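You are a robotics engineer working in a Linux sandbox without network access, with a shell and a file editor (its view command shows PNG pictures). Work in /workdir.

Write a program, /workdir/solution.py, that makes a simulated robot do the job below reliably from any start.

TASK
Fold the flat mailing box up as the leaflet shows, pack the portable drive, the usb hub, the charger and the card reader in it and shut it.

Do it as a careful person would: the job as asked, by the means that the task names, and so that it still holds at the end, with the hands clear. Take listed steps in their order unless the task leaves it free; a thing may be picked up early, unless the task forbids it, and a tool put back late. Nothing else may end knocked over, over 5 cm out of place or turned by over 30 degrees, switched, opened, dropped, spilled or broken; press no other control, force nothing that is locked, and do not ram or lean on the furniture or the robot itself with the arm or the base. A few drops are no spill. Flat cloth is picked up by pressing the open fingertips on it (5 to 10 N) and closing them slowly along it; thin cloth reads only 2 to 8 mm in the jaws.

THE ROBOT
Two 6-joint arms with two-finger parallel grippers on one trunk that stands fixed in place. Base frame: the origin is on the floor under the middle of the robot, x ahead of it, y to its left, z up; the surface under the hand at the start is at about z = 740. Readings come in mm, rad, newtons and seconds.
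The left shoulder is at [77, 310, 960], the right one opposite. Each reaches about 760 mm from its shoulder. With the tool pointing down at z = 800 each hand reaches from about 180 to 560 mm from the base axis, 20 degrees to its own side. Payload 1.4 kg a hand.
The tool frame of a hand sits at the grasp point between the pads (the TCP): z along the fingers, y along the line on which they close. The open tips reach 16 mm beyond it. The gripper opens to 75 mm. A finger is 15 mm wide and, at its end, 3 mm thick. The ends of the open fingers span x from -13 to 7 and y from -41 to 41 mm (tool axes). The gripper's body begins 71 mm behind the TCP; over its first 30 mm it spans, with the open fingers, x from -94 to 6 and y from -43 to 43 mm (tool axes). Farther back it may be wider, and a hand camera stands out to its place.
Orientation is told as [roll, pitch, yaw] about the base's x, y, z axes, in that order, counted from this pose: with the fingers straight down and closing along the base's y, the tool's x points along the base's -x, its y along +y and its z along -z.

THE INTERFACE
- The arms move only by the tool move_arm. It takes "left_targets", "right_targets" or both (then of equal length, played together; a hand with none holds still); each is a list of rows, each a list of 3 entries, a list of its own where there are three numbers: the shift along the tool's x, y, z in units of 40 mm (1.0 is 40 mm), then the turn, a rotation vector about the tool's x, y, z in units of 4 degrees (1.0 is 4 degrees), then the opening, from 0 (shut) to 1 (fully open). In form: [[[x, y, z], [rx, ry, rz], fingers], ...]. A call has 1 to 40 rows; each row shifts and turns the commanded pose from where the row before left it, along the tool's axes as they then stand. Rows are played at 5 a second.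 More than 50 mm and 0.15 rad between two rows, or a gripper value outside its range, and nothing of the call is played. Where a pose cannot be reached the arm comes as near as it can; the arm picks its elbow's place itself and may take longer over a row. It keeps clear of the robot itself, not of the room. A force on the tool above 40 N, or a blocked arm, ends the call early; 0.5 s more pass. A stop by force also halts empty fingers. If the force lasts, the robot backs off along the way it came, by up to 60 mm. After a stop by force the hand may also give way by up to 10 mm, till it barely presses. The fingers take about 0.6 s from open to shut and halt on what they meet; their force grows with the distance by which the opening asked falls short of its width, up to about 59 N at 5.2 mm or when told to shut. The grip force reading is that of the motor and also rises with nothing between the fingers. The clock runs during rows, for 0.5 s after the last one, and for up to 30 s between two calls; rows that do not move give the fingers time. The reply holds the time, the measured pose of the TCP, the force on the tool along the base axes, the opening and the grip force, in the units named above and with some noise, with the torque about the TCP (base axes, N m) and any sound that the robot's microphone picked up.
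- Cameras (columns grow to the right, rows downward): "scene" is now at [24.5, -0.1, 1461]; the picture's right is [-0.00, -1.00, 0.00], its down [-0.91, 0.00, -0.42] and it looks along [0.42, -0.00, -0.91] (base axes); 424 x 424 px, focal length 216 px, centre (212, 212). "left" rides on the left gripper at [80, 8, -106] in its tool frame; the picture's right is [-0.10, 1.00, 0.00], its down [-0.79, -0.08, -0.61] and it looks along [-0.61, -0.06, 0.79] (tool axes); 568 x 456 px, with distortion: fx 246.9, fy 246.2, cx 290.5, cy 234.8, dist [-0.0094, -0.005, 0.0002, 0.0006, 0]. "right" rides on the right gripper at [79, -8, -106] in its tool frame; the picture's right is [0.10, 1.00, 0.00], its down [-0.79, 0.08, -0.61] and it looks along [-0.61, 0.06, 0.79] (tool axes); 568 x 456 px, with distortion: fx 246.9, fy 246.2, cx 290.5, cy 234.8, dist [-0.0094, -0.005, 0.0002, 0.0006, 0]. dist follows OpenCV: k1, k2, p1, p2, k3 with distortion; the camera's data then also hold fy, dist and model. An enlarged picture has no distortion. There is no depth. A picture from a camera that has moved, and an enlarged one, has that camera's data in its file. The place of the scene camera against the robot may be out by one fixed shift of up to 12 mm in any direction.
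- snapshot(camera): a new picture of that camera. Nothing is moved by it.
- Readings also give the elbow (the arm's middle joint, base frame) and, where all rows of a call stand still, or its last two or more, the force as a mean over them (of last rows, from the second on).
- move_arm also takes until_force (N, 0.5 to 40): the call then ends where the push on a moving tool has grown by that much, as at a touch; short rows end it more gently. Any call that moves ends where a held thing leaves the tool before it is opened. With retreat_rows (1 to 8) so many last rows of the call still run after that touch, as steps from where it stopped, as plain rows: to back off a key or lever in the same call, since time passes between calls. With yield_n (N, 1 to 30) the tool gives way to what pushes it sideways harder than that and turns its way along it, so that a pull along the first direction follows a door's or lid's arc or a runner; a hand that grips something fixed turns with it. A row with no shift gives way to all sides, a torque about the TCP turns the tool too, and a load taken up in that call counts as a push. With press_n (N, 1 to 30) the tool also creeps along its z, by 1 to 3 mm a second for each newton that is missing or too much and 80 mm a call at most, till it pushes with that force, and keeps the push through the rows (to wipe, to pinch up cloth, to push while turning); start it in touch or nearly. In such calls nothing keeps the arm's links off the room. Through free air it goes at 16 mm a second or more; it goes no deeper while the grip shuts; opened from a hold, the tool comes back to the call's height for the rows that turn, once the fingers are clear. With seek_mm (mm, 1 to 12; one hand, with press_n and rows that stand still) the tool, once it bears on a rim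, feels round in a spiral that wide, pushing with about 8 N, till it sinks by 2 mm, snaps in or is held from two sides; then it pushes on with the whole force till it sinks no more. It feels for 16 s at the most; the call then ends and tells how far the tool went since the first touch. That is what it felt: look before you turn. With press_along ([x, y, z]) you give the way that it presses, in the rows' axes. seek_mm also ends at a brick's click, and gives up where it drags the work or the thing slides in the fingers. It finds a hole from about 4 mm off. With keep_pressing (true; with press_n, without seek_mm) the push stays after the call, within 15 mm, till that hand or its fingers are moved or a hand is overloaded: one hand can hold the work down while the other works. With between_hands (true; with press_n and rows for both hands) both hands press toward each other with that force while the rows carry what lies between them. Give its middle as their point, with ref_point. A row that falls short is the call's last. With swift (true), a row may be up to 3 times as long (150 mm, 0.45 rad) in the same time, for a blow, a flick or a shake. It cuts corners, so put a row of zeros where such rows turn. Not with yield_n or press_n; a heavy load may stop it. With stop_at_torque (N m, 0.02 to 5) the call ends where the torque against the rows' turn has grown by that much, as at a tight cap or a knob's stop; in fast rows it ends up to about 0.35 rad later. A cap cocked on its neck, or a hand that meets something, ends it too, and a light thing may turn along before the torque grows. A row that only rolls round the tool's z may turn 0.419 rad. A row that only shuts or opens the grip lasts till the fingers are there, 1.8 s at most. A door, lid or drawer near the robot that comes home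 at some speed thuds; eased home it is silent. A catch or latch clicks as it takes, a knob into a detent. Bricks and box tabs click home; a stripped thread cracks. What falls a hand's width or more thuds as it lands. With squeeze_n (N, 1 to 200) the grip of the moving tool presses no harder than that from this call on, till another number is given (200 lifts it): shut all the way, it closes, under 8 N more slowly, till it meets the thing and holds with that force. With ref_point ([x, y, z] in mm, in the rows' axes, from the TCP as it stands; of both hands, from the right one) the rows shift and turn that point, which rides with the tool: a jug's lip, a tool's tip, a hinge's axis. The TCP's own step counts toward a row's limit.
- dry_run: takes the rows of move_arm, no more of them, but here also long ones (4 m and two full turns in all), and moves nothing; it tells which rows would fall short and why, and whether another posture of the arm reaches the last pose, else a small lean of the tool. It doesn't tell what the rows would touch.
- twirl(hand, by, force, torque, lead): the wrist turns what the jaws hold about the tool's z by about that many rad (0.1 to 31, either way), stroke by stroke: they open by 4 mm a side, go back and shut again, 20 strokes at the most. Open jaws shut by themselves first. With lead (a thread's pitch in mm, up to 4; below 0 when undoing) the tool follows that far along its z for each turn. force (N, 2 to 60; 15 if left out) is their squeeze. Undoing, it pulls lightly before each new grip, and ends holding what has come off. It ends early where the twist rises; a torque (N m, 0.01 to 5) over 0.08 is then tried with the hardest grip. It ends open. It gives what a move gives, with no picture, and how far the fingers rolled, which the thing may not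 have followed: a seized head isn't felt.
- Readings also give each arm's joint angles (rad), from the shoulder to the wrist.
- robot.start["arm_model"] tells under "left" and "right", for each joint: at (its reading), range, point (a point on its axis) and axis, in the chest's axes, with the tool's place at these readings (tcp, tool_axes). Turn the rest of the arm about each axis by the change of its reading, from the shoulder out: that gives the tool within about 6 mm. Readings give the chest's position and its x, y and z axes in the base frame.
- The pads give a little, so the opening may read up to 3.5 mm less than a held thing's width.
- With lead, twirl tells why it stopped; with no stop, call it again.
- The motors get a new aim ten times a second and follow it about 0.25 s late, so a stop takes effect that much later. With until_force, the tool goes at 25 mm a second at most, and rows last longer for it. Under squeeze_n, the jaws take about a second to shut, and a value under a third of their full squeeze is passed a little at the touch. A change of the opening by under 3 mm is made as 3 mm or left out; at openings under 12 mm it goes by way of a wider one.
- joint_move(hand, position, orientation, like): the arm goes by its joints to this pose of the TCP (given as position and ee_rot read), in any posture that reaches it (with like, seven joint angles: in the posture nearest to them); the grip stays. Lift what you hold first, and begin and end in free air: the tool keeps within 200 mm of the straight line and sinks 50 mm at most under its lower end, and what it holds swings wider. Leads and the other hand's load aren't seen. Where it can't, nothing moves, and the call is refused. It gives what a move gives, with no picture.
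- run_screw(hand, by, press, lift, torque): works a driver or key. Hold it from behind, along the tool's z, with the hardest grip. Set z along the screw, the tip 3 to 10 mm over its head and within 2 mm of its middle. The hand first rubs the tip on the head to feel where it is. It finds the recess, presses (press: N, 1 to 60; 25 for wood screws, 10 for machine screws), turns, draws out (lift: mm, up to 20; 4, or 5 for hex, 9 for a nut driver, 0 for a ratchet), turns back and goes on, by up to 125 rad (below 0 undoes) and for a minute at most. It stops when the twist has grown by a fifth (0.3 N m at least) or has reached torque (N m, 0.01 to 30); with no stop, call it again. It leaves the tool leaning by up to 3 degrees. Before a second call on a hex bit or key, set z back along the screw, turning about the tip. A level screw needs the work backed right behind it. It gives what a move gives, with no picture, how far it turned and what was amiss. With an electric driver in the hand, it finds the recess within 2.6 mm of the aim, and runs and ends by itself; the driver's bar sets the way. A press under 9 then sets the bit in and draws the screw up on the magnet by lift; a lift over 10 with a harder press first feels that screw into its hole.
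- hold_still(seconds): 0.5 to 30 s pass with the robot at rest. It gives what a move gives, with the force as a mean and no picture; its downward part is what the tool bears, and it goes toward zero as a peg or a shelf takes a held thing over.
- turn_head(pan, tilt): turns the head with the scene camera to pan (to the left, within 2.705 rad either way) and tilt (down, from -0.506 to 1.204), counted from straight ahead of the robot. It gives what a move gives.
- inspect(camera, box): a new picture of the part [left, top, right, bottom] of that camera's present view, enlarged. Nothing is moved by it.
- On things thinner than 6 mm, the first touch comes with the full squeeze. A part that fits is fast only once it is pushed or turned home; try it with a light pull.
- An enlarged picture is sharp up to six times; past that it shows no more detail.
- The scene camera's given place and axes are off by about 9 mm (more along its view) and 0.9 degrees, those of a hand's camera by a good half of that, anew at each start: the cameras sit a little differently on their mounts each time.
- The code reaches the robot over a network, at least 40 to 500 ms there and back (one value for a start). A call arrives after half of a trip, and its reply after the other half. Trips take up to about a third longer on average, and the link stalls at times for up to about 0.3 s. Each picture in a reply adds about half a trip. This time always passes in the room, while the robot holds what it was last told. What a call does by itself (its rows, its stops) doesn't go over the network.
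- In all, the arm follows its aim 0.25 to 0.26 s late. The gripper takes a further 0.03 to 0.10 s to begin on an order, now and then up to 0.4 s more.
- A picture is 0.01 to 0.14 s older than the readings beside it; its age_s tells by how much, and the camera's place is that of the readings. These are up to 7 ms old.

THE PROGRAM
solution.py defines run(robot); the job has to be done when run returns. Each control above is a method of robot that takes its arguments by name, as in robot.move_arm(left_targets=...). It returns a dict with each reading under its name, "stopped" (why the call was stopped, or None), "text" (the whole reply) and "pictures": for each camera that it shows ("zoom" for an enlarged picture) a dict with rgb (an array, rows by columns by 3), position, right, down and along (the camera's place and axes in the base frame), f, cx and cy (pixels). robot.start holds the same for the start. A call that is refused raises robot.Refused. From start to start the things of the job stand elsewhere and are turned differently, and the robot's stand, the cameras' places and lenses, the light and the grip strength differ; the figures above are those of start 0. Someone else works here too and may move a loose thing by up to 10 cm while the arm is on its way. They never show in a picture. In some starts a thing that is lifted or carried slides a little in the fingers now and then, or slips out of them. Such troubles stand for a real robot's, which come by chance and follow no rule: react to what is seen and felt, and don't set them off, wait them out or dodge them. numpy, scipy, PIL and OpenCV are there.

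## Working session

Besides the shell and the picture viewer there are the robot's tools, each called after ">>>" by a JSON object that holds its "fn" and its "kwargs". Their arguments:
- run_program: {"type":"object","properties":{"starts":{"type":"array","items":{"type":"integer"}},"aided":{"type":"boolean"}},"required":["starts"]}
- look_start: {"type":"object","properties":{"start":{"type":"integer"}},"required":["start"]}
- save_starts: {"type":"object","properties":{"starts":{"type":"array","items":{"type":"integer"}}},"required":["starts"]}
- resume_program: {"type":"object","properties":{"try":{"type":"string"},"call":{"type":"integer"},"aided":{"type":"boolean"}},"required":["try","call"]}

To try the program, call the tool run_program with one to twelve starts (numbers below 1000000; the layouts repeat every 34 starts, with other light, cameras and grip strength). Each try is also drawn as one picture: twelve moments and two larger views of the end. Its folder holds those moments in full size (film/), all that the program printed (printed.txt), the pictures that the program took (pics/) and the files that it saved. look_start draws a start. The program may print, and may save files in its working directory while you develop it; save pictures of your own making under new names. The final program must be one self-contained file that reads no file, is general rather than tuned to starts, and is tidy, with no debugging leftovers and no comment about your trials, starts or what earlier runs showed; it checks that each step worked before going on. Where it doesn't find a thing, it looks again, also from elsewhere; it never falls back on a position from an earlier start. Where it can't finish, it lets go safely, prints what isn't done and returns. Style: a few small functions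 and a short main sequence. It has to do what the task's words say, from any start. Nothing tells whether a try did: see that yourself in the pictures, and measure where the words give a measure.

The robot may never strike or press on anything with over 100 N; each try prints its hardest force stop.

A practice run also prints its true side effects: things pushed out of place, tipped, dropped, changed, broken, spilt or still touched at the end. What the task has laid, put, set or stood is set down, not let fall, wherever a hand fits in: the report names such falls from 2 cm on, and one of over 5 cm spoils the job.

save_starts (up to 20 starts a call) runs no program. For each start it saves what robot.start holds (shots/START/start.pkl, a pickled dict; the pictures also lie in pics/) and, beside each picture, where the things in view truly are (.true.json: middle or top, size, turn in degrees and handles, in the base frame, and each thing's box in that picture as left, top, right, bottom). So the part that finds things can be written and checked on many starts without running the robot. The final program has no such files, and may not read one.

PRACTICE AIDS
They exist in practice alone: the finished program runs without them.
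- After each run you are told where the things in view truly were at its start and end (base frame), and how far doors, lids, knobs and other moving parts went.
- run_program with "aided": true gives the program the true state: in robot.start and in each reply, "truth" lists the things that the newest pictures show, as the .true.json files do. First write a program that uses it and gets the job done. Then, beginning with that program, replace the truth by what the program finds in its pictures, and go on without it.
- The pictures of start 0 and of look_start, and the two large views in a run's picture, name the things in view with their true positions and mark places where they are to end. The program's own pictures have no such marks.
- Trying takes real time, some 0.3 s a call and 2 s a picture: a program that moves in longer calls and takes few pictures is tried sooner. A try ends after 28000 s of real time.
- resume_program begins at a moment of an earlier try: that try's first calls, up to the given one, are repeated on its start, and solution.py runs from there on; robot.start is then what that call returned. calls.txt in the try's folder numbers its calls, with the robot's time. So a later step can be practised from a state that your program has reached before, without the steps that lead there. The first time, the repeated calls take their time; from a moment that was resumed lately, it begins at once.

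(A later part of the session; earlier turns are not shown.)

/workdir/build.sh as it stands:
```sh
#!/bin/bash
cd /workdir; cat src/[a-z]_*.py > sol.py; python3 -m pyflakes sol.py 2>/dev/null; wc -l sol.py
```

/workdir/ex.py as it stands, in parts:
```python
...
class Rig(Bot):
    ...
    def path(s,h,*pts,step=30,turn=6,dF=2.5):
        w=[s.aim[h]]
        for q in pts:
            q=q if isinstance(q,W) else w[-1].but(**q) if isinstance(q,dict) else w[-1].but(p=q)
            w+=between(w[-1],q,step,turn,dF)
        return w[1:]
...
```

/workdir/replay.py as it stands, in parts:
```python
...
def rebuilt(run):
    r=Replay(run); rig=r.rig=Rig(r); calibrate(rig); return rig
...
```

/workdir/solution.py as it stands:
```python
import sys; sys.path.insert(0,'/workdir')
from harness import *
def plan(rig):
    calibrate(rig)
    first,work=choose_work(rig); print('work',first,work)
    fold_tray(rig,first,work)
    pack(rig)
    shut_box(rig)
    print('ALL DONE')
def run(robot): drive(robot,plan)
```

```bash
cd /workdir && cat src/i_*.py src/j_*.py; cat harness.py; cat tmp/cal43.py
```

```text
# ------------------------------------------------------------------------------------ steps 7 and 8

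LID_HINGE = vec(71.6, 0, 46.6)


def lay_lid_back(rig):
    """Hold the tray by its front wall and press the lid down, so that its flaps can be folded on the table."""
    def on_lid(angle, force, above=0):
        point, normal = on_flap(1, angle, 0, 115, -70)
        return Aim(point + (CARD / 2 + above) * normal, leaning(RIGHT, 15, -25), 0, -force * normal)

    now = rig.box.folds['back'] + 0.6 * rig.box.folds['lid']
    hold_down(rig, LEFT, (-68, 60, RIM + 1), 8, 20, 3)
    rig.swing({RIGHT: on_lid(now + 15, 0, 20)})
    rig.move(RIGHT, *[on_lid(angle, np.clip((now + 3 - angle) / 6, 0, 2.5)) for angle in np.arange(now + 6, 9, -10)],
             on_lid(4, 3), step=10)
    rig.move(RIGHT, on_lid(10, 0), on_lid(25, 0), on_lid(40, 0), step=15, force_step=4)
    lift_off(rig, LEFT)
    rig.box.folds |= dict(back=13, lid=0)


def sweep(rig, side, crease, inward, axes, force, rest, end):
    """Drive the fingertips round a crease from outside, with as much force as the card turns out to need.

    The push leans towards the crease, which keeps the fingers from slipping over the flap's edge.
    """
    goal, more, radius = None, 0, 26.5
    for _ in range(20):
        off = rig.tip(side) - 0.8 * rig.aim(side).F * [1, 1, 0] - crease
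        angle, distance = np.degrees(np.arctan2(off[2], -off @ inward)), np.hypot(off[2], off @ inward)
        if angle > end - 3:
            return
        if goal:
            more = np.clip(0.8 * more + (goal - angle - 4) * 0.08, -1.5, 7)
        goal = min(angle + 16, end + 1)
        size = (force + np.interp(angle, [20, 45], [1.8, 0])) * np.clip(goal / max(rest, 1) - 1, 0.15, 1) + more
        (c, s), (c2, s2) = cos_sin(goal), cos_sin(max(angle + np.interp(angle, [35, 75], [9, 25]), 45))
        push = size * (s2 * inward + c2 * UP) + np.clip((radius - distance) * 0.3, -2, 2) * (s2 * UP - c2 * inward)
        rig.move(side, dict(p=crease + radius * (s * UP - c * inward) + 0.8 * push * [1, 1, 0], F=push, R=axes(goal)),
                 step=6, force_step=4, slack=40)
    raise Trouble('the flap does not fold')


def fold_flap(rig, side, name, crease, holder, pitch, force, end, turn=0):
    """Slip a finger under a flap of the lid, press the lid on the table and sweep the flap up and over."""
    inward, folded = rot(UP, turn) @ V * -side, rig.box.folds[name] > 20

    def axes(angle):
        return leaning(side, np.interp(angle, [40, 110], [45, 25]), pitch, turn)

    hold = reach_over(rig, -side, *holder, turn)
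    beside = Aim(crease - 52 * inward + 3 * UP, axes(0), at=(3, 0, 16))
    under = crease - 30 * inward + touch_table(rig, side, beside, NO_FORCE) * UP
    rig.move(side, dict(p=under - 22 * inward + 6 * UP, F=NO_FORCE), under + 6 * UP, under, step=8, force_step=4)
    rig.move(-side, hold.but(p=hold.p + 30 * UP, F=NO_FORCE))
    rig.move_both({-side: [hold.but(F=-3 * UP)], side: [dict(F=(0.7 * inward + 1.5 * UP) * (not folded))]},
                  step=5, force_step=4)
    rig.move_both({-side: [hold], side: [dict(F=(2 * inward + 3 * UP) * (not folded))]}, force_step=4)
    crease = crease + inward * np.clip((rig.tip(-side) - hold.p) @ inward * 0.7, -5, 5)
    if folded:
        c, s = cos_sin(min(rig.box.folds[name], end) - 12)
        rig.move(side, dict(p=crease + 27 * (s * UP - c * inward), F=0.7 * inward), step=6)
    sweep(rig, side, crease + UP * CARD / 2, inward, axes, force, rig.box.folds[name] * folded, end)
    if end > 110:
        rig.move(side, dict(p=crease + 27 * inward + 7 * UP, F=-22 * UP), step=4, force_step=3)
        away = [dict(p=crease + 23 * inward + 18 * UP, F=-3 * UP), dict(p=crease + 8 * inward + 32 * UP, F=NO_FORCE),
                crease - 8 * inward + 70 * UP]
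    else:
        away = [dict(p=crease - 22 * inward + 20 * UP, F=NO_FORCE), crease - 45 * inward + 22 * UP,
                crease - 55 * inward + 70 * UP]
    rig.move(side, *away, step=12, force_step=5)
    lift_off(rig, -side)
    rig.box.folds[name] = 0.6 * (160 if end > 110 else end)


def fold_wing(rig, side):
    fold_flap(rig, side, ('wing', side), vec(190, 97 * side, 0), ((180, -45 * side, 2), 15, 20, -28), -16, 4.8, 140)


def fold_tuck(rig):
    """The tuck is folded only half way: its spring is what later holds the lid shut."""
    fold_flap(rig, RIGHT, 'tuck', vec(251, 0, 0), ((183, 0, 2), 21, 35, -5), -5, 6.2, 85, turn=90)


def behind_lid(angle, force, behind=0, radius=118, lean=45):
    """The right fingertips on the lid's outer face; the angle counts the back wall's fold and the lid's."""
    back = np.interp(angle, [0, 20, 98], [0, 14, 90])
    point, normal = on_flap(1, back, angle - back, 45.3 + radius, 0, 45.3)
    return Aim(point - (CARD / 2 + behind) * normal, leaning(RIGHT, lean, -5, 90), 0, force * normal, (3, 0, 16))


def astride_tuck(slope, tuck, share=1):
    """One left finger on the lid, which slopes up by so much, and the other on the tuck."""
    (c, s), (c2, s2) = cos_sin(slope), cos_sin(tuck)
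    along, down = vec(-c, 0, s), vec(-s, 0, -c)
    along_tuck, outward = c2 * along + s2 * down, s2 * along - c2 * down
    on_lid = LID_HINGE + 115 * along - 1.3 * down
    across = LID_HINGE + 134 * along + 27 * along_tuck + 1.3 * outward - on_lid
    push = share * 7.4 * np.clip((tuck - 52) / 50, 0, 1)
    force = share * max(0.3, (0.28 - push * (0.027 + 0.134 * c2)) / 0.115) * down - push * outward
    y = across / norm(across)
    z = y * y[2] - UP
    axes = np.c_[np.cross(y, z) / norm(z), y, z / norm(z)]
    return Aim(on_lid + 0.8 * force * [1, 1, 0], axes, norm(across) - 1.5, force, (0, -norm(across) / 2 - 0.75, 16))


def behind_back_wall(force, out=0, height=35):
    return Aim((73 + out - 0.8 * force, 0, height), leaning(RIGHT, 30, -5, 90), 0, -force * U, (0, 2.5, 16))


def swing_lid_over(rig):
    """The left hand holds the front wall down while the right brings the lid over the tray."""
    now = max(0, lid_angle(rig.box) - 20)
    hold_down(rig, LEFT, (-68, 0, RIM + 1), 10, 35, -5, 90)
    beyond, under = (behind_lid(now, 0, -8 * (now < 5), radius) for radius in (179, 111))
    come_down(rig, RIGHT, beyond, 70)
    rig.move(RIGHT, under, step=15)
    rig.move(RIGHT, *[behind_lid(angle, np.interp(angle, [85, 100], [2, 2.8]), np.interp(angle, [0, 45, 70], [10, 5, 0]))
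                      for angle in np.arange(now + 20, 121, 10)], behind_lid(120, 2.8), step=12)
    rig.move(RIGHT, behind_lid(130, 3, 0, 105, 40), behind_lid(140, 3.6, 0, 85, 40), behind_lid(150, 4, 0, 72, 40), step=8)
    rig.box.folds |= dict(back=88, lid=62)
    rig.move(LEFT, dict(F=NO_FORCE), dict(p=(-105, 0, 64), at=TIP), (-125, 0, 125), force_step=5)


def shut_lid(rig):
    """The left hand takes the lid over and steers the tuck in, while the right keeps the box from sliding."""
    swing_lid_over(rig)
    over = astride_tuck(30, 50, 0)
    rig.move(LEFT, over.shifted(20 * UP), over.shifted(4 * UP))
    rig.move_both({LEFT: [astride_tuck(30, 52, 0.5), astride_tuck(29, 54)],
                   RIGHT: [behind_lid(150, 2, 0, 72, 40), behind_lid(150, 0, 10, 72, 40)]})
    rig.move(RIGHT, (50, 0, 110), behind_back_wall(0, 15, 70), behind_back_wall(0, 8))
    ease = np.zeros(3)
    for slope, tuck in ((29, 65), (28, 78), (28, 90), (27, 101), (26, 103), (22, 103), (19, 101), (16, 101), (13, 97), (10, 92)):
        aim = astride_tuck(slope, tuck)
        rig.move_both({LEFT: [aim.but(F=aim.F + ease)], RIGHT: [behind_back_wall(aim.F[0] + ease[0])]},
                      step=4, force_step=1, slack=14)
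        lag = {side: rig.aim(side).p - rig.tip(side) for side in HANDS}
        ease = np.clip(ease + vec(0.15 * (lag[LEFT] - lag[RIGHT])[0], 0, 0.1 * lag[LEFT][2]), -2, 2)
    rig.box.folds |= dict(lid=80, tuck=85)
    slack = aim.but(p=aim.p - 0.8 * aim.F * [1, 1, 0], F=-1.5 * UP)
    rig.move_both({LEFT: [slack], RIGHT: [behind_back_wall(0, 3)]}, step=4, force_step=2)
    rig.move(RIGHT, behind_back_wall(0, 15, 70), behind_lid(168, 0, 10, 85, 30), behind_lid(170, 3, 0, 85, 30))
    rig.move(LEFT, dict(F=NO_FORCE), slack.p + vec(-40, 0, 20), (-150, 0, 120))
    press_lid_home(rig, 12)


def press_lid_home(rig, force):
    rig.move(RIGHT, behind_lid(175, 6, 0, 85, 30), behind_lid(180, 8, 0, 85, 30), dict(F=-force * UP), step=6)
    lift_off(rig, RIGHT)
    rig.box.folds |= dict(back=88, lid=92)


def lid_angle(box):
    return box.folds['back'] + box.folds['lid']


def close_box(rig):
    """Shut the lid; one whose tuck is in already needs only a firmer press."""
    if lid_angle(rig.box) < 160:
        shut_lid(rig)
    else:
        come_down(rig, RIGHT, behind_lid(165, 0, 10, 85, 30))
        press_lid_home(rig, 18)


# ------------------------------------------------------------------------------------ the job

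ROOMY, TURNING, TURNED = vec(345, -10, 0), vec(345, 25, -45), vec(380, 60, -90)


def ensure(rig, what, is_done, act, unknown=(), tries=4):
    """Do a step and look at its result; do it again if it did not work."""
    for _ in range(tries):
        if not is_done():
            attempt(rig, what, act, unknown)
    if not is_done():
        raise GiveUp(what)


def keep_at(rig, *way):
    def is_there():
        return norm((rig.box.place - way[-1])[:2]) < 12 and abs(rig.box.place[2] - way[-1][2]) < 5
    ensure(rig, 'sliding the box into place', is_there, lambda: slide_box(rig, *way))


def fold_tray(rig, first, work):
    """Steps 1 to 6 of the leaflet."""
    box, folds = rig.box, rig.box.folds
    for side in (first, -first):
        clear_way(rig, first, work)
        ensure(rig, 'folding the side walls up', lambda: side_is_up(box, side), lambda: fold_side(rig, side),
               [('side', side), ('front ear', side), ('back ear', side)])
        clear_way(rig, first, work)
        keep_at(rig, work)
    for side in HANDS:
        ears = [('front ear', side), ('back ear', side)]
        ensure(rig, 'folding the ears in', lambda: all(ear_is_in(box, *ear) for ear in ears),
               lambda: fold_ears(rig, side), [*ears, ('side', side)])
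        keep_at(rig, work)
    ensure(rig, 'folding the front wall up', lambda: folds['front'] > 18, lambda: raise_front(rig), ['front'])
    keep_at(rig, work)
    ensure(rig, 'rolling the inner wall over', lambda: is_rolled(box), lambda: roll_front(rig), WALLS)
    folds |= TRAY
    clear_way(rig, first, work)
    ensure(rig, 'folding the back wall up', lambda: folds['back'] > 28, lambda: raise_back(rig), ['back', 'lid'])


def shut_box(rig):
    """Steps 7 and 8 of the leaflet."""
    folds = rig.box.folds
    keep_at(rig, ROOMY)
    ensure(rig, 'laying the lid back', lambda: folds['back'] < 22, lambda: lay_lid_back(rig), ['back', 'lid'])
    for side in HANDS:
        ensure(rig, 'folding the lid wings', lambda: folds['wing', side] > 86, lambda: fold_wing(rig, side),
               [('wing', side), 'back'])
    keep_at(rig, TURNING, TURNED)
    ensure(rig, 'folding the tuck flap', lambda: folds['tuck'] > 36, lambda: fold_tuck(rig), ['tuck', 'back'])
    ensure(rig, 'shutting the lid', lambda: lid_angle(rig.box) > 176, lambda: close_box(rig), ['back', 'lid'], 5)


def run(robot):
    rig = Rig(robot)
    stages = {'finding the box': lambda: calibrate(rig),
              'folding the tray': lambda: fold_tray(rig, *choose_work(rig)),
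              'packing the devices': lambda: pack(rig),
              'shutting the box': lambda: shut_box(rig)}
    for done, stage in enumerate(stages.values()):
        try:
            stage()
        except Exception as reason:
            print(f'Gave up at: {reason}. Not done: {", ".join(list(stages)[done:])}.')
            rig.let_go()
            return
    print('The box is folded, packed and shut.')
"""development only: wraps sol.py with printing and saved states"""
import sys,pickle,copy,time,glob,traceback,inspect
sys.path.insert(0,'/workdir')
import numpy as np, sol, coll
from sol import *
np.set_printoptions(precision=1,suppress=True,linewidth=200)
N={'front wall':'front','wall top':'top','inner wall':'inner','back wall':'back','lid':'lid','lid flap':'tuck'}
for s,n in HANDS.items(): N.update({f'{n} side':('side',s),f'{n} front ear':('front ear',s),f'{n} back ear':('back ear',s),f'{n} lid wing':('wing',s)})
SHORT={v:''.join(w[0] for w in k.split()).upper() for k,v in N.items()}
FROM=['']; DRY=[]; STATES={}; LOOKS=[]; VERBOSE=[1]; OUT=[]; LAST={}
def truth_of(r):
    T={t['name'].replace('flat mailing box ',''):t for t in r.get('truth',[])}
    folds={N[n]:t['now'] for n,t in T.items() if n in N and 'now' in t}; t=T.get('flat mailing box')
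    return folds,(None if t is None else vec(t['centre'][0],t['centre'][1],(t['yaw']+270)%360-180)),T
def changes(r):
    folds,place,T=truth_of(r); out=[f'{SHORT[k]}={v:.0f}' for k,v in folds.items() if abs(LAST.get(k,0)-v)>1.5]
    LAST.update({k:v for k,v in folds.items() if abs(LAST.get(k,0)-v)>1.5})
    if place is not None and (norm(place-LAST.get('place',0))>1.5 or T['flat mailing box']['tilt']):
        LAST['place']=place; out.append(f"@{place[0]:.0f},{place[1]:.0f},{place[2]:.0f}"+(f" tilt{T['flat mailing box']['tilt']}" if T['flat mailing box']['tilt'] else ''))
    for n in ('portable drive','usb hub','charger','card reader'):
        if n in T:
            p=vec(*T[n]['centre'],T[n]['yaw'])
            if norm(p-LAST.get(n,0))>2.5: LAST[n]=p; out.append(f"{n.split()[-1][:3]}:{p[0]:.0f},{p[1]:.0f},{p[2]-740:.0f},y{p[3]:.0f}"+(f",t{T[n]['tilt']}" if T[n]['tilt'] else ''))
    return ' '.join(out)
def caller():
    fr=[f for f in inspect.stack(0) if f.filename.endswith(('sol.py','solution.py')) and f.function not in('play','move','move_both','swing','swing_joints','<lambda>','<dictcomp>','<listcomp>','commands')]
    return f'{fr[0].function}:{fr[0].lineno}' if fr else '?'
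class Spy:
    def __init__(s,robot): s.robot=robot; s.n=0; s.last=robot.start; s.Refused=robot.Refused; s.start=robot.start
    def __getattr__(s,name):
        def call(**k):
            r=getattr(s.robot,name)(**k); s.n+=1; s.last=s.last|r; return r
        return call
_play=Rig.play
def way_gap(rig,poses):
    P={h:[e for _,e in rig.arms[h].rows(poses[h])] if h in poses else [rig.arms[h].told] for h in HANDS}
    if min(norm(a[0]-b[0]) for a in P[LEFT] for b in P[RIGHT])>330: return 99
    return min(coll.gap(*[rig.arms[h].joints(*P[h][min(i,len(P[h])-1)][:2]) for h in HANDS]) for i in range(max(map(len,P.values()))))
def play(rig,poses,**k):
    wg=way_gap(rig,poses) if DRY else 99
    try: _play(rig,poses,**k)
    except Trouble as e: print('   TROUBLE in play:',e); raise
    finally:
        r=rig.reply; who=caller(); gap=min(wg,coll.gap(rig.joints(LEFT),rig.joints(RIGHT)))
        extra=[l for l in r['text'].split('\n') if not l.startswith(('left_','right_','t:','chest','head','stops so far')) and 'joints allow' not in l]
        free=who.startswith(('park','calibrate')) or inspect.stack(0)[1].function=='swing_joints'
        ch=changes(r)
        if VERBOSE[0] and not free or extra or gap<30 or ch and VERBOSE[0]:
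            s=f'{rig.robot.n} {who}'
            for h in ([] if free else poses):
                F=frame(rig.box.place)[1].T@r[HANDS[h]+'_wrist_force']
                s+=f" {HANDS[h][0]}{np.round(rig.tip(h)).astype(int)} lag{np.round(rig.aim(h).p-rig.tip(h)).astype(int)} F{np.round(F).astype(int)}"+(f' o{rig.opening(h):.1f}' if rig.opening(h)>0.5 else '')
            print(' '.join(s.split()).replace('[ ','['),ch,f'GAP{gap:.0f}' if gap<35 else '',*extra)
Rig.play=play
_commands=Arm.commands
def commands(arm,way):
    if DRY:
        bad=[a for a in way if not arm.can(a,0.0)]
        if bad: print('PLATE',caller(),arm.name,len(bad),bad[0].p)
    return _commands(arm,way)
Arm.commands=commands
def keep(rig):
    STATES[round(rig.robot.last['t'],1)]=copy.deepcopy({k:v for k,v in rig.__dict__.items() if k not in('robot','reply','scene')}|{'cam':rig.scene.camera,'pic':{k:v for k,v in rig.scene.picture.items()}})
_fit=Box.fit
def fit(box,view,unknown=(),moved=False):
    prior=copy.deepcopy(box); t=time.time(); q=_fit(box,view,unknown,moved); r=RIG[0].robot.last
    folds,place,T=truth_of(r); LOOKS.append(dict(pic=view.picture,camera=view.camera,prior=prior,unknown=unknown,moved=moved,folds=folds,place=place,T=T))
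    print(f"{RIG[0].robot.n} t{r['t']:.0f} LOOK q{q:.2f} {box.place} true-{'' if place is None else place-box.place}",' '.join(f"{SHORT[k]}={box.folds[k]:.0f}({folds.get(k,np.nan):.0f})" for k in unknown),f'{time.time()-t:.1f}s')
    return q
Box.fit=fit
_look=Rig.look
def look(rig,*a,**k):
    v=_look(rig,*a,**k); keep(rig); return v
Rig.look=look
RIG=[None]
def begin(robot):
    rig=RIG[0]=Rig.__new__(Rig); spy=Spy(robot); t=round(robot.start['t'],1)
    if t<1: rig.__init__(spy); return rig
    for f in sorted(glob.glob(f'/workdir/runs/{FROM[0]}*/rigs.pkl'))[::-1]:
        S=pickle.load(open(f,'rb'))
        for k,st in sorted(S.items(),key=lambda x:abs(x[0]-t)):
            if abs(k-t)<2.5 and all(norm(st['arms'][h].told[0]-vec(*robot.start[HANDS[h]+'_position']))<25 for h in HANDS):
                print('state from',f,k); rig.__dict__.update(st); rig.robot=spy; rig.reply=robot.start; rig.scene=View(st['pic']); rig.scene.camera=st['cam']; return rig
    raise RuntimeError('no state')
def drive(robot,plan):
    import io,contextlib
    buf=io.StringIO()
    with contextlib.redirect_stdout(buf): drive_(robot,plan)
    open('trace.txt','w').write(buf.getvalue())
    print('\n'.join(l[:200] for l in buf.getvalue().split('\n') if l and (not l[0].isdigit() or 'heard' in l or 'leant' in l)))
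def drive_(robot,plan):
    rig=begin(robot); t0=time.time()
    try: plan(rig)
    except Exception as e: print('ENDED',repr(e),[(f.name,f.lineno) for f in traceback.extract_tb(e.__traceback__)][1:])
    finally:
        print(f"end t={rig.robot.last['t']:.0f} calls={rig.robot.n} real={time.time()-t0:.0f} cpu={time.process_time():.0f}")
        pickle.dump(STATES,open('rigs.pkl','wb')); pickle.dump(LOOKS,open('looks.pkl','wb')); pickle.dump(FINDS,open('finds.pkl','wb'))
_find=Device.find; FINDS=[]
def find(d,view,near=None):
    p,q=_find(d,view,near); rig=RIG[0]; folds,place,T=truth_of(rig.robot.last); e=''
    if place is not None: LAST['off']=place-rig.box.place
    if d.name in T and 'off' in LAST:
        t=T[d.name]; e=p+LAST['off']-vec(*t['centre'][:2],t['yaw']+90); e[2]=(e[2]+90)%180-90; e=np.round(e).astype(int)
    if near is not None: FINDS.append((d.name,view.picture,view.camera,near,p,q))
    if near is not None or q<0.62: print(f"{rig.robot.n} {'HOVER' if near is not None else 'WEAK'} {d.name} q{q:.2f} {p} d{'' if near is None else p-near} err{e}")
    return p,q
Device.find=find
import sys; sys.path.insert(0,'/workdir')
import replay, sol, numpy as np
from sol import *
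np.set_printoptions(precision=1,suppress=True,linewidth=200)
_fit=sol.fit_arm
def fit(arm,sights):
    c=_fit(arm,sights)
    if len(sights)>5:
        tips=np.array([t for _,_,t in sights]); ok=np.isfinite(tips).all((1,2))
        print(arm.name,'sights',len(sights),'cost %.1f'%c,'tips',ok.sum(),np.median(tips[ok],0).ravel() if ok.any() else '','sd',tips[ok].std(0).ravel() if ok.any() else '')
        print('   err',arm.errors)
        print('   per view',np.array([np.sqrt(np.mean(e.misses(arm.true_camera(j))**2)) for j,e,_ in sights]),[len(e.points) for _,e,_ in sights])
    return c
sol.fit_arm=fit
for run in sys.argv[1:]:
    print(run); rig=replay.rebuilt(run)
```

```bash
cd /workdir && cat replay.py && cat > tmp/cal43.py <<'EOF'
import sys; sys.path.insert(0,'/workdir')
import replay, sol, numpy as np
from sol import *
np.set_printoptions(precision=1,suppress=True,linewidth=200)
_fit=sol.fit_arm
def fit(arm,sights,tips=None):
    c=_fit(arm,sights,tips)
    if tips is not None:
        print(arm.name,'sights',len(sights),'cost %.1f'%c,'tips',tips.ravel())
        print('   err',arm.errors)
    return c
sol.fit_arm=fit
for run in sys.argv[1:]:
    print(run); rig=replay.rebuilt(run)
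EOF
time python3 tmp/cal43.py 108_start43 108_start45 108_start34
```

```text
"""development only: rebuild the calibration of a plain run from its pictures"""
import sys,glob,json,pickle,re,copy
sys.path.insert(0,'/workdir')
import numpy as np, sol
from sol import *
from PIL import Image
def pic(f):
    d=json.load(open(f[:-4]+'.json')); d['rgb']=np.array(Image.open(f).convert('RGB')); return d
class Replay:
    Refused=RuntimeError
    def __init__(s,run):
        s.files=[f for f in sorted(glob.glob(f'/workdir/runs/{run}/pics/*.png')) if '000_' not in f]; s.k=0
        n=int(run.split('start')[1]); s.start=pickle.load(open(f'/workdir/shots/{n}/start.pkl','rb')); s.state=dict(s.start,text='',stopped=None)
    def turn_head(s,**k): return s.state
    def move_arm(s,**k): return s.state
    def hold_still(s,**k):
        f=s.files[s.k]; name=f[:-4].split('_')[-1]; arm=s.rig.arms[LEFT if name=='left' else RIGHT]
        at,looks=View(pic(f)).camera; axes=looks@arm.mount[1].T; p=at-axes@arm.mount[0]
        s.state=dict(s.state); s.state[name+'_position']=p; s.state[name+'_ee_rot']=Rotation.from_matrix(axes@DOWN).as_euler('xyz'); return s.state
    def next(s,name):
        f=s.files[s.k]; s.k+=1; assert f.endswith(name+'.png'),(f,name); return {'pictures':{name:pic(f)}}
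    def snapshot(s,camera): return s.next(camera)
    def inspect(s,camera,box): return s.next('zoom')
def rebuilt(run):
    r=Replay(run); rig=r.rig=Rig(r); calibrate(rig); return rig
def restore(rig,robot,run,place,folds):
    st=pickle.load(open(f'/workdir/tmp/cal_{run}.pkl','rb'))
    rig.robot,rig.reply,rig.arms,rig.scene_fix,rig.clicks=robot,robot.start,st['arms'],st['scene_fix'],0
    for arm in rig.arms.values():
        arm.take_up(robot.start,robot.start[arm.name+'_opening'])
        home=vec(250,390*arm.side,985)
    rig.scene=View(st['pic']); rig.scene.camera=st['cam']; rig.box=Box(place,folds)
if __name__=='__main__':
    for run in sys.argv[1:]:
        rig=rebuilt(run); print(run,rig.box.place,[np.round(a.errors[:9],1) for a in rig.arms.values()])
        pickle.dump(dict(arms=rig.arms,scene_fix=rig.scene_fix,pic=rig.scene.picture,cam=rig.scene.camera),open(f'/workdir/tmp/cal_{run}.pkl','wb'))
108_start43
left sights 22 cost 3.7 tips [359.2 197.5 216.2 209.2]
   err [ 0.4 -0.3  0.5  0.2  0.2 -1.8 -3.9 -9.6 -0.6  0.4 -0.5  0.2 -6.5  0.5  8.3  0.3 -0.2 -0.2  0.   0.1 -0.1  0.6  0.2  1.4]
right sights 21 cost 4.1 tips [370.2 206.1 224.5 192.2]
   err [ 0.  -0.1  0.9  0.4  0.8  3.9  3.3 -6.   1.9 -0.6 -0.4  0.1 -9.1 -2.3  9.4  0.3 -0.1 -0.1  0.   0.   0.1  0.4  0.7  0.9]
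108_start45
left sights 21 cost 5.6 tips [357.3 199.  224.2 210. ]
   err [-0.5 -0.8  0.2  3.5  1.2  3.8 12.1 -1.9 -5.9  0.3 -0.1 -0.2  0.7  2.4  1.3  0.7 -0.4  0.4 -0.   0.1 -0.   0.6  0.3  1.5]
right sights 21 cost 4.4 tips [356.8 215.6 220.5 205.1]
   err [-0.4  0.   0.9  4.2  0.7  3.4 22.2 -1.5 -0.5 -0.6 -0.8  0.  -0.8  1.1  4.8 -0.   0.2  0.5 -0.   0.   0.   0.4  1.  -0.1]
108_start34
left sights 22 cost 4.6 tips [369.7 192.9 224.4 204.5]
   err [ -0.4   0.2   0.2  -7.7  -0.8   4.  -28.6   7.8   5.9   0.   -1.1   0.   -8.9  -5.1   7.4   0.3  -0.1  -0.4  -0.    0.1  -0.1   0.3   0.7   1.5]
right sights 22 cost 4.2 tips [364.9 214.4 227.3 203.7]
   err [-0.8  0.5 -0.1 -0.3  0.7  0.9 -5.3  3.8  4.4 -0.1 -0.6 -0.2 -2.3 -2.6  5.2  0.   0.7  0.4 -0.   0.  -0.   0.7  1.6  0.8]
real	0m32.402s
user	0m37.530s
sys	0m0.386s
```

```bash
cd /workdir && ls runs | sed 's/.*start//' | sort -n | uniq -c | awk '{printf "%s:%s ", $2, $1}'; ./build.sh; cat solution.py | head -3
```

```text
0:76 1:5 2:6 3:18 4:2 5:5 6:1 7:7 8:2 9:4 10:6 11:3 12:3 13:3 14:7 15:2 16:1 17:2 18:2 19:1 34:1 43:1 45:1 1853 sol.py
import sys; sys.path.insert(0,'/workdir')
from harness import *
def plan(rig):
```

>>> {"fn": "run_program", "kwargs": {"starts": [43,14,39,52], "aided": true}}

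```text
start 43: the program ran to its end; ended at 385 s after 241 calls; force stops 0; side effects: none; picture: runs/110_start43/film.png
truly, at the start (base frame, mm): flat mailing box middle [419.0, 22.0, 741.0], turned -120.0 degrees; portable drive middle [367.0, 247.0, 748.0], turned -98.0 degrees; flat mailing box inside top [420.0, 21.0, 743.0], turned -120.0 degrees; usb hub middle [573.0, 193.0, 749.0], turned -77.0 degrees; charger middle [293.0, -268.0, 750.0], turned -20.0 degrees; card reader middle [467.0, -271.0, 748.0], turned -17.0 degrees; flat mailing box inner wall middle [292.0, 94.0, 741.0], turned to 0.0 degrees (shut 90.0, open 0.0); flat mailing box wall top middle [314.0, 82.0, 741.0], turned to -0.0 degrees (shut 90.0, open 0.0); flat mailing box right side middle [357.0, -86.0, 741.0], turned to 0.0 degrees (shut 90.0, open 0.0); flat mailing box front wall middle [337.0, 69.0, 741.0], turned to -0.0 degrees (shut 90.0, open 0.0); flat mailing box right front ear middle [273.0, -38.0, 741.0], turned to -0.0 degrees (shut 90.0, open 0.0); flat mailing box right back ear middle [439.0, -132.0, 741.0], turned to 0.0 degrees (shut 90.0, open 0.0); flat mailing box left front ear middle [396.0, 178.0, 741.0], turned to -0.0 degrees (shut 90.0, open 0.0); flat mailing box right lid wing middle [524.0, -169.0, 741.0], turned to 0.0 degrees (shut 90.0, open 0.0); flat mailing box left side middle [480.0, 130.0, 741.0], turned to 0.0 degrees (shut 90.0, open 0.0); flat mailing box back wall middle [501.0, -24.0, 741.0], turned to -0.0 degrees (shut 90.0, open 0.0)
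truly, at the end (base frame, mm): flat mailing box middle [419.0, 26.0, 741.0], turned -120.0 degrees; portable drive middle [367.0, 247.0, 748.0], turned -98.0 degrees; flat mailing box inside top [420.0, 25.0, 743.0], turned -120.0 degrees; usb hub middle [519.0, 227.0, 749.0], turned -76.0 degrees; charger middle [293.0, -268.0, 750.0], turned -20.0 degrees; card reader middle [467.0, -271.0, 748.0], turned -17.0 degrees; air bulb middle [295.0, 435.0, 784.0], turned -90.0 degrees; key brush middle [295.0, 495.0, 781.0], turned -90.0 degrees; lens pen middle [295.0, 555.0, 773.0], turned -90.0 degrees; purple cloth middle [496.0, 346.0, 760.0], its own corners [[442.0, 272.0, 742.0], [510.0, 319.0, 741.0], [621.0, 341.0, 741.0], [391.0, 427.0, 741.0]], 31% lying open; flat mailing box left front ear middle [398.0, 182.0, 742.0], turned to 0.0 degrees (shut 90.0, open 0.0); flat mailing box inner wall middle [293.0, 99.0, 742.0], turned to -0.0 degrees (shut 90.0, open 0.0); flat mailing box wall top middle [315.0, 86.0, 742.0], turned to -0.0 degrees (shut 90.0, open 0.0); flat mailing box right back ear middle [442.0, -120.0, 760.0], turned to 0.0 degrees (shut 90.0, open 0.0); flat mailing box right side middle [361.0, -73.0, 760.0], turned to 56.3 degrees (shut 90.0, open 0.0); kit tray middle [476.0, 590.0, 753.0], turned -90.0 degrees
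truly, parts that move: flat mailing box inner wall turns from 90 (shut) to 0 (open) degrees: 0 at the start, 0 to 0 on the way, -0 at the end; flat mailing box wall top turns from 90 (shut) to 0 (open) degrees: -0 at the start, -0 to -0 on the way, -0 at the end; flat mailing box right side turns from 90 (shut) to 0 (open) degrees: 0 at the start, 0 to 63.5 on the way, 56.3 at the end; flat mailing box front wall turns from 90 (shut) to 0 (open) degrees: -0 at the start, -0 to 0.1 on the way, 0.1 at the end; flat mailing box right front ear turns from 90 (shut) to 0 (open) degrees: -0 at the start, -0 to -0 on the way, -0 at the end; flat mailing box right back ear turns from 90 (shut) to 0 (open) degrees: 0 at the start, 0 to 0.1 on the way, 0 at the end; flat mailing box left front ear turns from 90 (shut) to 0 (open) degrees: -0 at the start, -0 to -0 on the way, 0 at the end; flat mailing box right lid wing turns from 90 (shut) to 0 (open) degrees: 0 at the start, 0 to 0 on the way, -0 at the end
work -1 [391.  25.   0.]
folding the side walls up: the right hand is not where it should be
folding the side walls up: the right hand is not where it should be
folding the side walls up: the right hand is not where it should be
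folding the side walls up: the right hand is not where it should be
ENDED GiveUp('folding the side walls up') [('plan', 6), ('fold_tray', 1810), ('ensure', 1796)]
end t=385 calls=241 real=461 cpu=21

start 14: the program ran to its end; ended at 1008 s after 599 calls; force stops 0; side effects: none; picture: runs/110_start14/film.png
truly, at the start (base frame, mm): flat mailing box middle [426.0, -61.0, 741.0], turned -104.0 degrees; portable drive middle [348.0, 201.0, 748.0], turned -127.0 degrees; flat mailing box inside top [428.0, -61.0, 743.0], turned -104.0 degrees; usb hub middle [674.0, 106.0, 749.0], turned -175.0 degrees; charger middle [433.0, -282.0, 750.0], turned -6.0 degrees; card reader middle [714.0, -245.0, 748.0], turned 114.0 degrees; flat mailing box right front ear middle [302.0, -158.0, 741.0], turned to -0.0 degrees (shut 90.0, open 0.0); flat mailing box right side middle [396.0, -182.0, 741.0], turned to 0.0 degrees (shut 90.0, open 0.0); flat mailing box left front ear middle [362.0, 83.0, 741.0], turned to -0.0 degrees (shut 90.0, open 0.0); flat mailing box right back ear middle [487.0, -204.0, 741.0], turned to 0.0 degrees (shut 90.0, open 0.0); flat mailing box front wall middle [335.0, -38.0, 741.0], turned to -0.0 degrees (shut 90.0, open 0.0); flat mailing box wall top middle [310.0, -32.0, 741.0], turned to -0.0 degrees (shut 90.0, open 0.0); flat mailing box inner wall middle [285.0, -26.0, 741.0], turned to -0.0 degrees (shut 90.0, open 0.0); flat mailing box left side middle [456.0, 59.0, 741.0], turned to 0.0 degrees (shut 90.0, open 0.0); flat mailing box back wall middle [518.0, -84.0, 741.0], turned to -0.0 degrees (shut 90.0, open 0.0); flat mailing box right lid wing middle [579.0, -217.0, 741.0], turned to 0.0 degrees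 (shut 90.0, open 0.0)
truly, at the end (base frame, mm): flat mailing box middle [381.0, 66.0, 741.0], turned -179.0 degrees; portable drive middle [421.0, 39.0, 751.0], turned 90.0 degrees; flat mailing box inside top [381.0, 64.0, 743.0], turned -179.0 degrees; usb hub middle [422.0, 94.0, 752.0], turned 90.0 degrees; charger middle [324.0, 39.0, 753.0], turned -90.0 degrees; key brush middle [345.0, 445.0, 781.0], turned -90.0 degrees; air bulb middle [345.0, 385.0, 784.0], turned -90.0 degrees; lens pen middle [345.0, 505.0, 773.0], turned -90.0 degrees; flat mailing box wall top middle [380.0, 134.0, 787.0], turned to 89.3 degrees (shut 90.0, open 0.0); flat mailing box front wall middle [380.0, 137.0, 764.0], turned to 89.4 degrees (shut 90.0, open 0.0); flat mailing box inner wall middle [380.0, 130.0, 765.0], turned to 89.8 degrees (shut 90.0, open 0.0); flat mailing box lid flap middle [380.0, 126.0, 766.0], turned to 85.7 degrees (shut 90.0, open 0.0); purple cloth middle [546.0, 296.0, 760.0], its own corners [[492.0, 222.0, 742.0], [560.0, 270.0, 741.0], [671.0, 291.0, 741.0], [440.0, 378.0, 741.0]], 31% lying open; flat mailing box right side middle [279.0, 65.0, 764.0], turned to 89.7 degrees (shut 90.0, open 0.0); flat mailing box right lid wing middle [285.0, 60.0, 768.0], turned to 93.5 degrees (shut 90.0, open 0.0); flat mailing box lid middle [381.0, 58.0, 785.0], turned to 93.9 degrees (shut 90.0, open 0.0)
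truly, parts that move: flat mailing box right front ear turns from 90 (shut) to 0 (open) degrees: -0 at the start, -41.8 to 152.6 on the way, 89.6 at the end; flat mailing box right side turns from 90 (shut) to 0 (open) degrees: 0 at the start, 0 to 151.4 on the way, 89.7 at the end; flat mailing box left front ear turns from 90 (shut) to 0 (open) degrees: -0 at the start, -40.8 to 160.1 on the way, 89.6 at the end; flat mailing box right back ear turns from 90 (shut) to 0 (open) degrees: 0 at the start, -41.8 to 172 on the way, 90.5 at the end; flat mailing box front wall turns from 90 (shut) to 0 (open) degrees: -0 at the start, -0 to 99.9 on the way, 89.4 at the end; flat mailing box wall top turns from 90 (shut) to 0 (open) degrees: -0 at the start, -0 to 97.8 on the way, 89.3 at the end; flat mailing box inner wall turns from 90 (shut) to 0 (open) degrees: -0 at the start, -0 to 111.7 on the way, 89.8 at the end; flat mailing box left side turns from 90 (shut) to 0 (open) degrees: 0 at the start, 0 to 151.1 on the way, 91.5 at the end
work -1 [391. -50.   0.]
355 roll_front:1276 r[-70 -68 7] lag[1 -2 0] F[0 1 11] o9.0 IW=96 WT=85 @388,-54,1 tilt1  heard: click, click
ALL DONE
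end t=1008 calls=599 real=1342 cpu=52

start 39: the program ran to its end; ended at 1132 s after 599 calls; force stops 0; side effects: none; picture: runs/110_start39/film.png
truly, at the start (base frame, mm): flat mailing box middle [388.0, -51.0, 741.0], turned -98.0 degrees; portable drive middle [416.0, 201.0, 748.0], turned -176.0 degrees; flat mailing box inside top [389.0, -51.0, 743.0], turned -98.0 degrees; usb hub middle [665.0, 155.0, 749.0], turned -63.0 degrees; charger middle [440.0, -249.0, 750.0], turned 108.0 degrees; card reader middle [304.0, -256.0, 748.0], turned 10.0 degrees; flat mailing box left front ear middle [308.0, 85.0, 741.0], turned to -0.0 degrees (shut 90.0, open 0.0); flat mailing box left side middle [404.0, 72.0, 741.0], turned to 0.0 degrees (shut 90.0, open 0.0); flat mailing box right front ear middle [276.0, -161.0, 741.0], turned to -0.0 degrees (shut 90.0, open 0.0); flat mailing box right side middle [371.0, -174.0, 741.0], turned to 0.0 degrees (shut 90.0, open 0.0); flat mailing box front wall middle [294.0, -39.0, 741.0], turned to -0.0 degrees (shut 90.0, open 0.0); flat mailing box wall top middle [269.0, -35.0, 741.0], turned to -0.0 degrees (shut 90.0, open 0.0); flat mailing box inner wall middle [243.0, -32.0, 741.0], turned to -0.0 degrees (shut 90.0, open 0.0); flat mailing box left back ear middle [497.0, 60.0, 741.0], turned to 0.0 degrees (shut 90.0, open 0.0); flat mailing box right back ear middle [464.0, -186.0, 741.0], turned to 0.0 degrees (shut 90.0, open 0.0); flat mailing box back wall middle [481.0, -63.0, 741.0], turned to -0.0 degrees (shut 90.0, open 0.0)
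truly, at the end (base frame, mm): flat mailing box middle [381.0, 86.0, 741.0], turned -179.0 degrees; flat mailing box inside top [381.0, 84.0, 743.0], turned -179.0 degrees; usb hub middle [419.0, 117.0, 752.0], turned 90.0 degrees; air bulb middle [295.0, 435.0, 784.0], turned -90.0 degrees; key brush middle [295.0, 495.0, 781.0], turned -90.0 degrees; lens pen middle [295.0, 555.0, 773.0], turned -90.0 degrees; flat mailing box wall top middle [380.0, 154.0, 787.0], turned to 88.7 degrees (shut 90.0, open 0.0); purple cloth middle [496.0, 346.0, 760.0], its own corners [[442.0, 272.0, 742.0], [510.0, 319.0, 741.0], [621.0, 341.0, 741.0], [391.0, 427.0, 741.0]], 31% lying open; flat mailing box front wall middle [380.0, 158.0, 764.0], turned to 89.4 degrees (shut 90.0, open 0.0); flat mailing box inner wall middle [380.0, 150.0, 765.0], turned to 90.4 degrees (shut 90.0, open 0.0); flat mailing box lid flap middle [380.0, 146.0, 765.0], turned to 85.5 degrees (shut 90.0, open 0.0); flat mailing box right side middle [279.0, 84.0, 764.0], turned to 89.7 degrees (shut 90.0, open 0.0); flat mailing box right lid wing middle [285.0, 80.0, 768.0], turned to 94.6 degrees (shut 90.0, open 0.0); flat mailing box lid middle [381.0, 79.0, 785.0], turned to 94.1 degrees (shut 90.0, open 0.0); supply tester middle [220.0, -710.0, 751.0], turned -176.0 degrees; kit tray middle [476.0, 590.0, 753.0], turned -90.0 degrees
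truly, parts that move: flat mailing box left front ear turns from 90 (shut) to 0 (open) degrees: -0 at the start, -37.8 to 152.8 on the way, 89.6 at the end; flat mailing box left side turns from 90 (shut) to 0 (open) degrees: 0 at the start, 0 to 150.1 on the way, 91.5 at the end; flat mailing box right front ear turns from 90 (shut) to 0 (open) degrees: -0 at the start, -57.3 to 154.2 on the way, 89.6 at the end; flat mailing box right side turns from 90 (shut) to 0 (open) degrees: 0 at the start, 0 to 155.8 on the way, 89.7 at the end; flat mailing box front wall turns from 90 (shut) to 0 (open) degrees: -0 at the start, -0 to 96.4 on the way, 89.4 at the end; flat mailing box wall top turns from 90 (shut) to 0 (open) degrees: -0 at the start, -0 to 98.4 on the way, 88.7 at the end; flat mailing box inner wall turns from 90 (shut) to 0 (open) degrees: -0 at the start, -0 to 111.5 on the way, 90.4 at the end; flat mailing box left back ear turns from 90 (shut) to 0 (open) degrees: 0 at the start, -37.7 to 172.1 on the way, 89.5 at the end
work -1 [391. -50.   0.]
340 roll_front:1276 r[-70 -66 5] lag[1 -4 2] F[-1 1 12] o8.8 IW=98 WT=82 @390,-40,3 tilt1  heard: click, click
   TROUBLE in play: stopped in row 5 (left hand): the arm was blocked (hand on something outside); the commanded pose is now the measured one
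folding the tuck flap: stopped in row 5 (left hand): the arm was blocked (hand on something outside); the commanded pose is now the measured one
ALL DONE
end t=1131 calls=599 real=1450 cpu=50

start 52: the program ran to its end; ended at 992 s after 633 calls; force stops 0; side effects: none; picture: runs/110_start52/film.png
truly, at the start (base frame, mm): flat mailing box middle [451.0, 35.0, 741.0], turned -70.0 degrees; portable drive middle [352.0, 307.0, 748.0], turned -76.0 degrees; flat mailing box inside top [453.0, 35.0, 743.0], turned -70.0 degrees; usb hub middle [566.0, 262.0, 749.0], turned -69.0 degrees; charger middle [339.0, -225.0, 750.0], turned -158.0 degrees; card reader middle [517.0, -178.0, 748.0], turned 165.0 degrees; flat mailing box left side middle [408.0, 151.0, 741.0], turned to 0.0 degrees (shut 90.0, open 0.0); flat mailing box left front ear middle [317.0, 118.0, 741.0], turned to -0.0 degrees (shut 90.0, open 0.0); flat mailing box left back ear middle [496.0, 183.0, 741.0], turned to 0.0 degrees (shut 90.0, open 0.0); flat mailing box right front ear middle [403.0, -115.0, 741.0], turned to -0.0 degrees (shut 90.0, open 0.0); flat mailing box inner wall middle [314.0, -15.0, 741.0], turned to -0.0 degrees (shut 90.0, open 0.0); flat mailing box wall top middle [338.0, -7.0, 741.0], turned to -0.0 degrees (shut 90.0, open 0.0); flat mailing box front wall middle [362.0, 2.0, 741.0], turned to -0.0 degrees (shut 90.0, open 0.0); flat mailing box left lid wing middle [587.0, 206.0, 741.0], turned to 0.0 degrees (shut 90.0, open 0.0); flat mailing box right side middle [494.0, -82.0, 741.0], turned to 0.0 degrees (shut 90.0, open 0.0); flat mailing box back wall middle [539.0, 67.0, 741.0], turned to -0.0 degrees (shut 90.0, open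 0.0)
truly, at the end (base frame, mm): flat mailing box middle [385.0, 64.0, 741.0], turned -180.0 degrees; flat mailing box inside top [385.0, 63.0, 743.0], turned -180.0 degrees; usb hub middle [422.0, 97.0, 752.0], turned 90.0 degrees; air bulb middle [345.0, 485.0, 784.0], turned -90.0 degrees; key brush middle [345.0, 545.0, 781.0], turned -90.0 degrees; flat mailing box wall top middle [385.0, 133.0, 787.0], turned to 89.3 degrees (shut 90.0, open 0.0); flat mailing box front wall middle [385.0, 136.0, 764.0], turned to 89.4 degrees (shut 90.0, open 0.0); supply tester middle [270.0, -660.0, 751.0], turned -176.0 degrees; flat mailing box inner wall middle [385.0, 129.0, 765.0], turned to 89.8 degrees (shut 90.0, open 0.0); flat mailing box lid flap middle [385.0, 125.0, 763.0], turned to 84.8 degrees (shut 90.0, open 0.0); purple cloth middle [546.0, 396.0, 760.0], its own corners [[492.0, 322.0, 742.0], [560.0, 370.0, 741.0], [671.0, 391.0, 741.0], [440.0, 478.0, 741.0]], 31% lying open; wide supply plug middle [126.0, -656.0, 745.0], turned 165.0 degrees; flat mailing box right side middle [283.0, 64.0, 764.0], turned to 89.7 degrees (shut 90.0, open 0.0); flat mailing box right lid wing middle [289.0, 60.0, 767.0], turned to 93.4 degrees (shut 90.0, open 0.0); screwdriver middle [35.0, -660.0, 751.0], turned -178.0 degrees; flat mailing box lid middle [385.0, 57.0, 784.0], turned to 94.8 degrees (shut 90.0, open 0.0)
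truly, parts that move: flat mailing box left side turns from 90 (shut) to 0 (open) degrees: 0 at the start, 0 to 151 on the way, 91.5 at the end; flat mailing box left front ear turns from 90 (shut) to 0 (open) degrees: -0 at the start, -40.6 to 151.4 on the way, 89.6 at the end; flat mailing box left back ear turns from 90 (shut) to 0 (open) degrees: 0 at the start, -40.6 to 172.1 on the way, 89.5 at the end; flat mailing box right front ear turns from 90 (shut) to 0 (open) degrees: -0 at the start, -32.9 to 157.3 on the way, 89.6 at the end; flat mailing box inner wall turns from 90 (shut) to 0 (open) degrees: -0 at the start, -0 to 111.6 on the way, 89.8 at the end; flat mailing box wall top turns from 90 (shut) to 0 (open) degrees: -0 at the start, -0 to 98 on the way, 89.3 at the end; flat mailing box front wall turns from 90 (shut) to 0 (open) degrees: -0 at the start, -0 to 104.7 on the way, 89.4 at the end; flat mailing box left lid wing turns from 90 (shut) to 0 (open) degrees: 0 at the start, 0 to 172 on the way, 93.9 at the end
work 1 [391.  25.   0.]
378 roll_front:1276 r[-71 -69 6] lag[2 -1 1] F[1 1 12] o9.0 IW=94 WT=86 @390,26,1 tilt1  heard: click, click
ALL DONE
end t=992 calls=633 real=1330 cpu=52
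```

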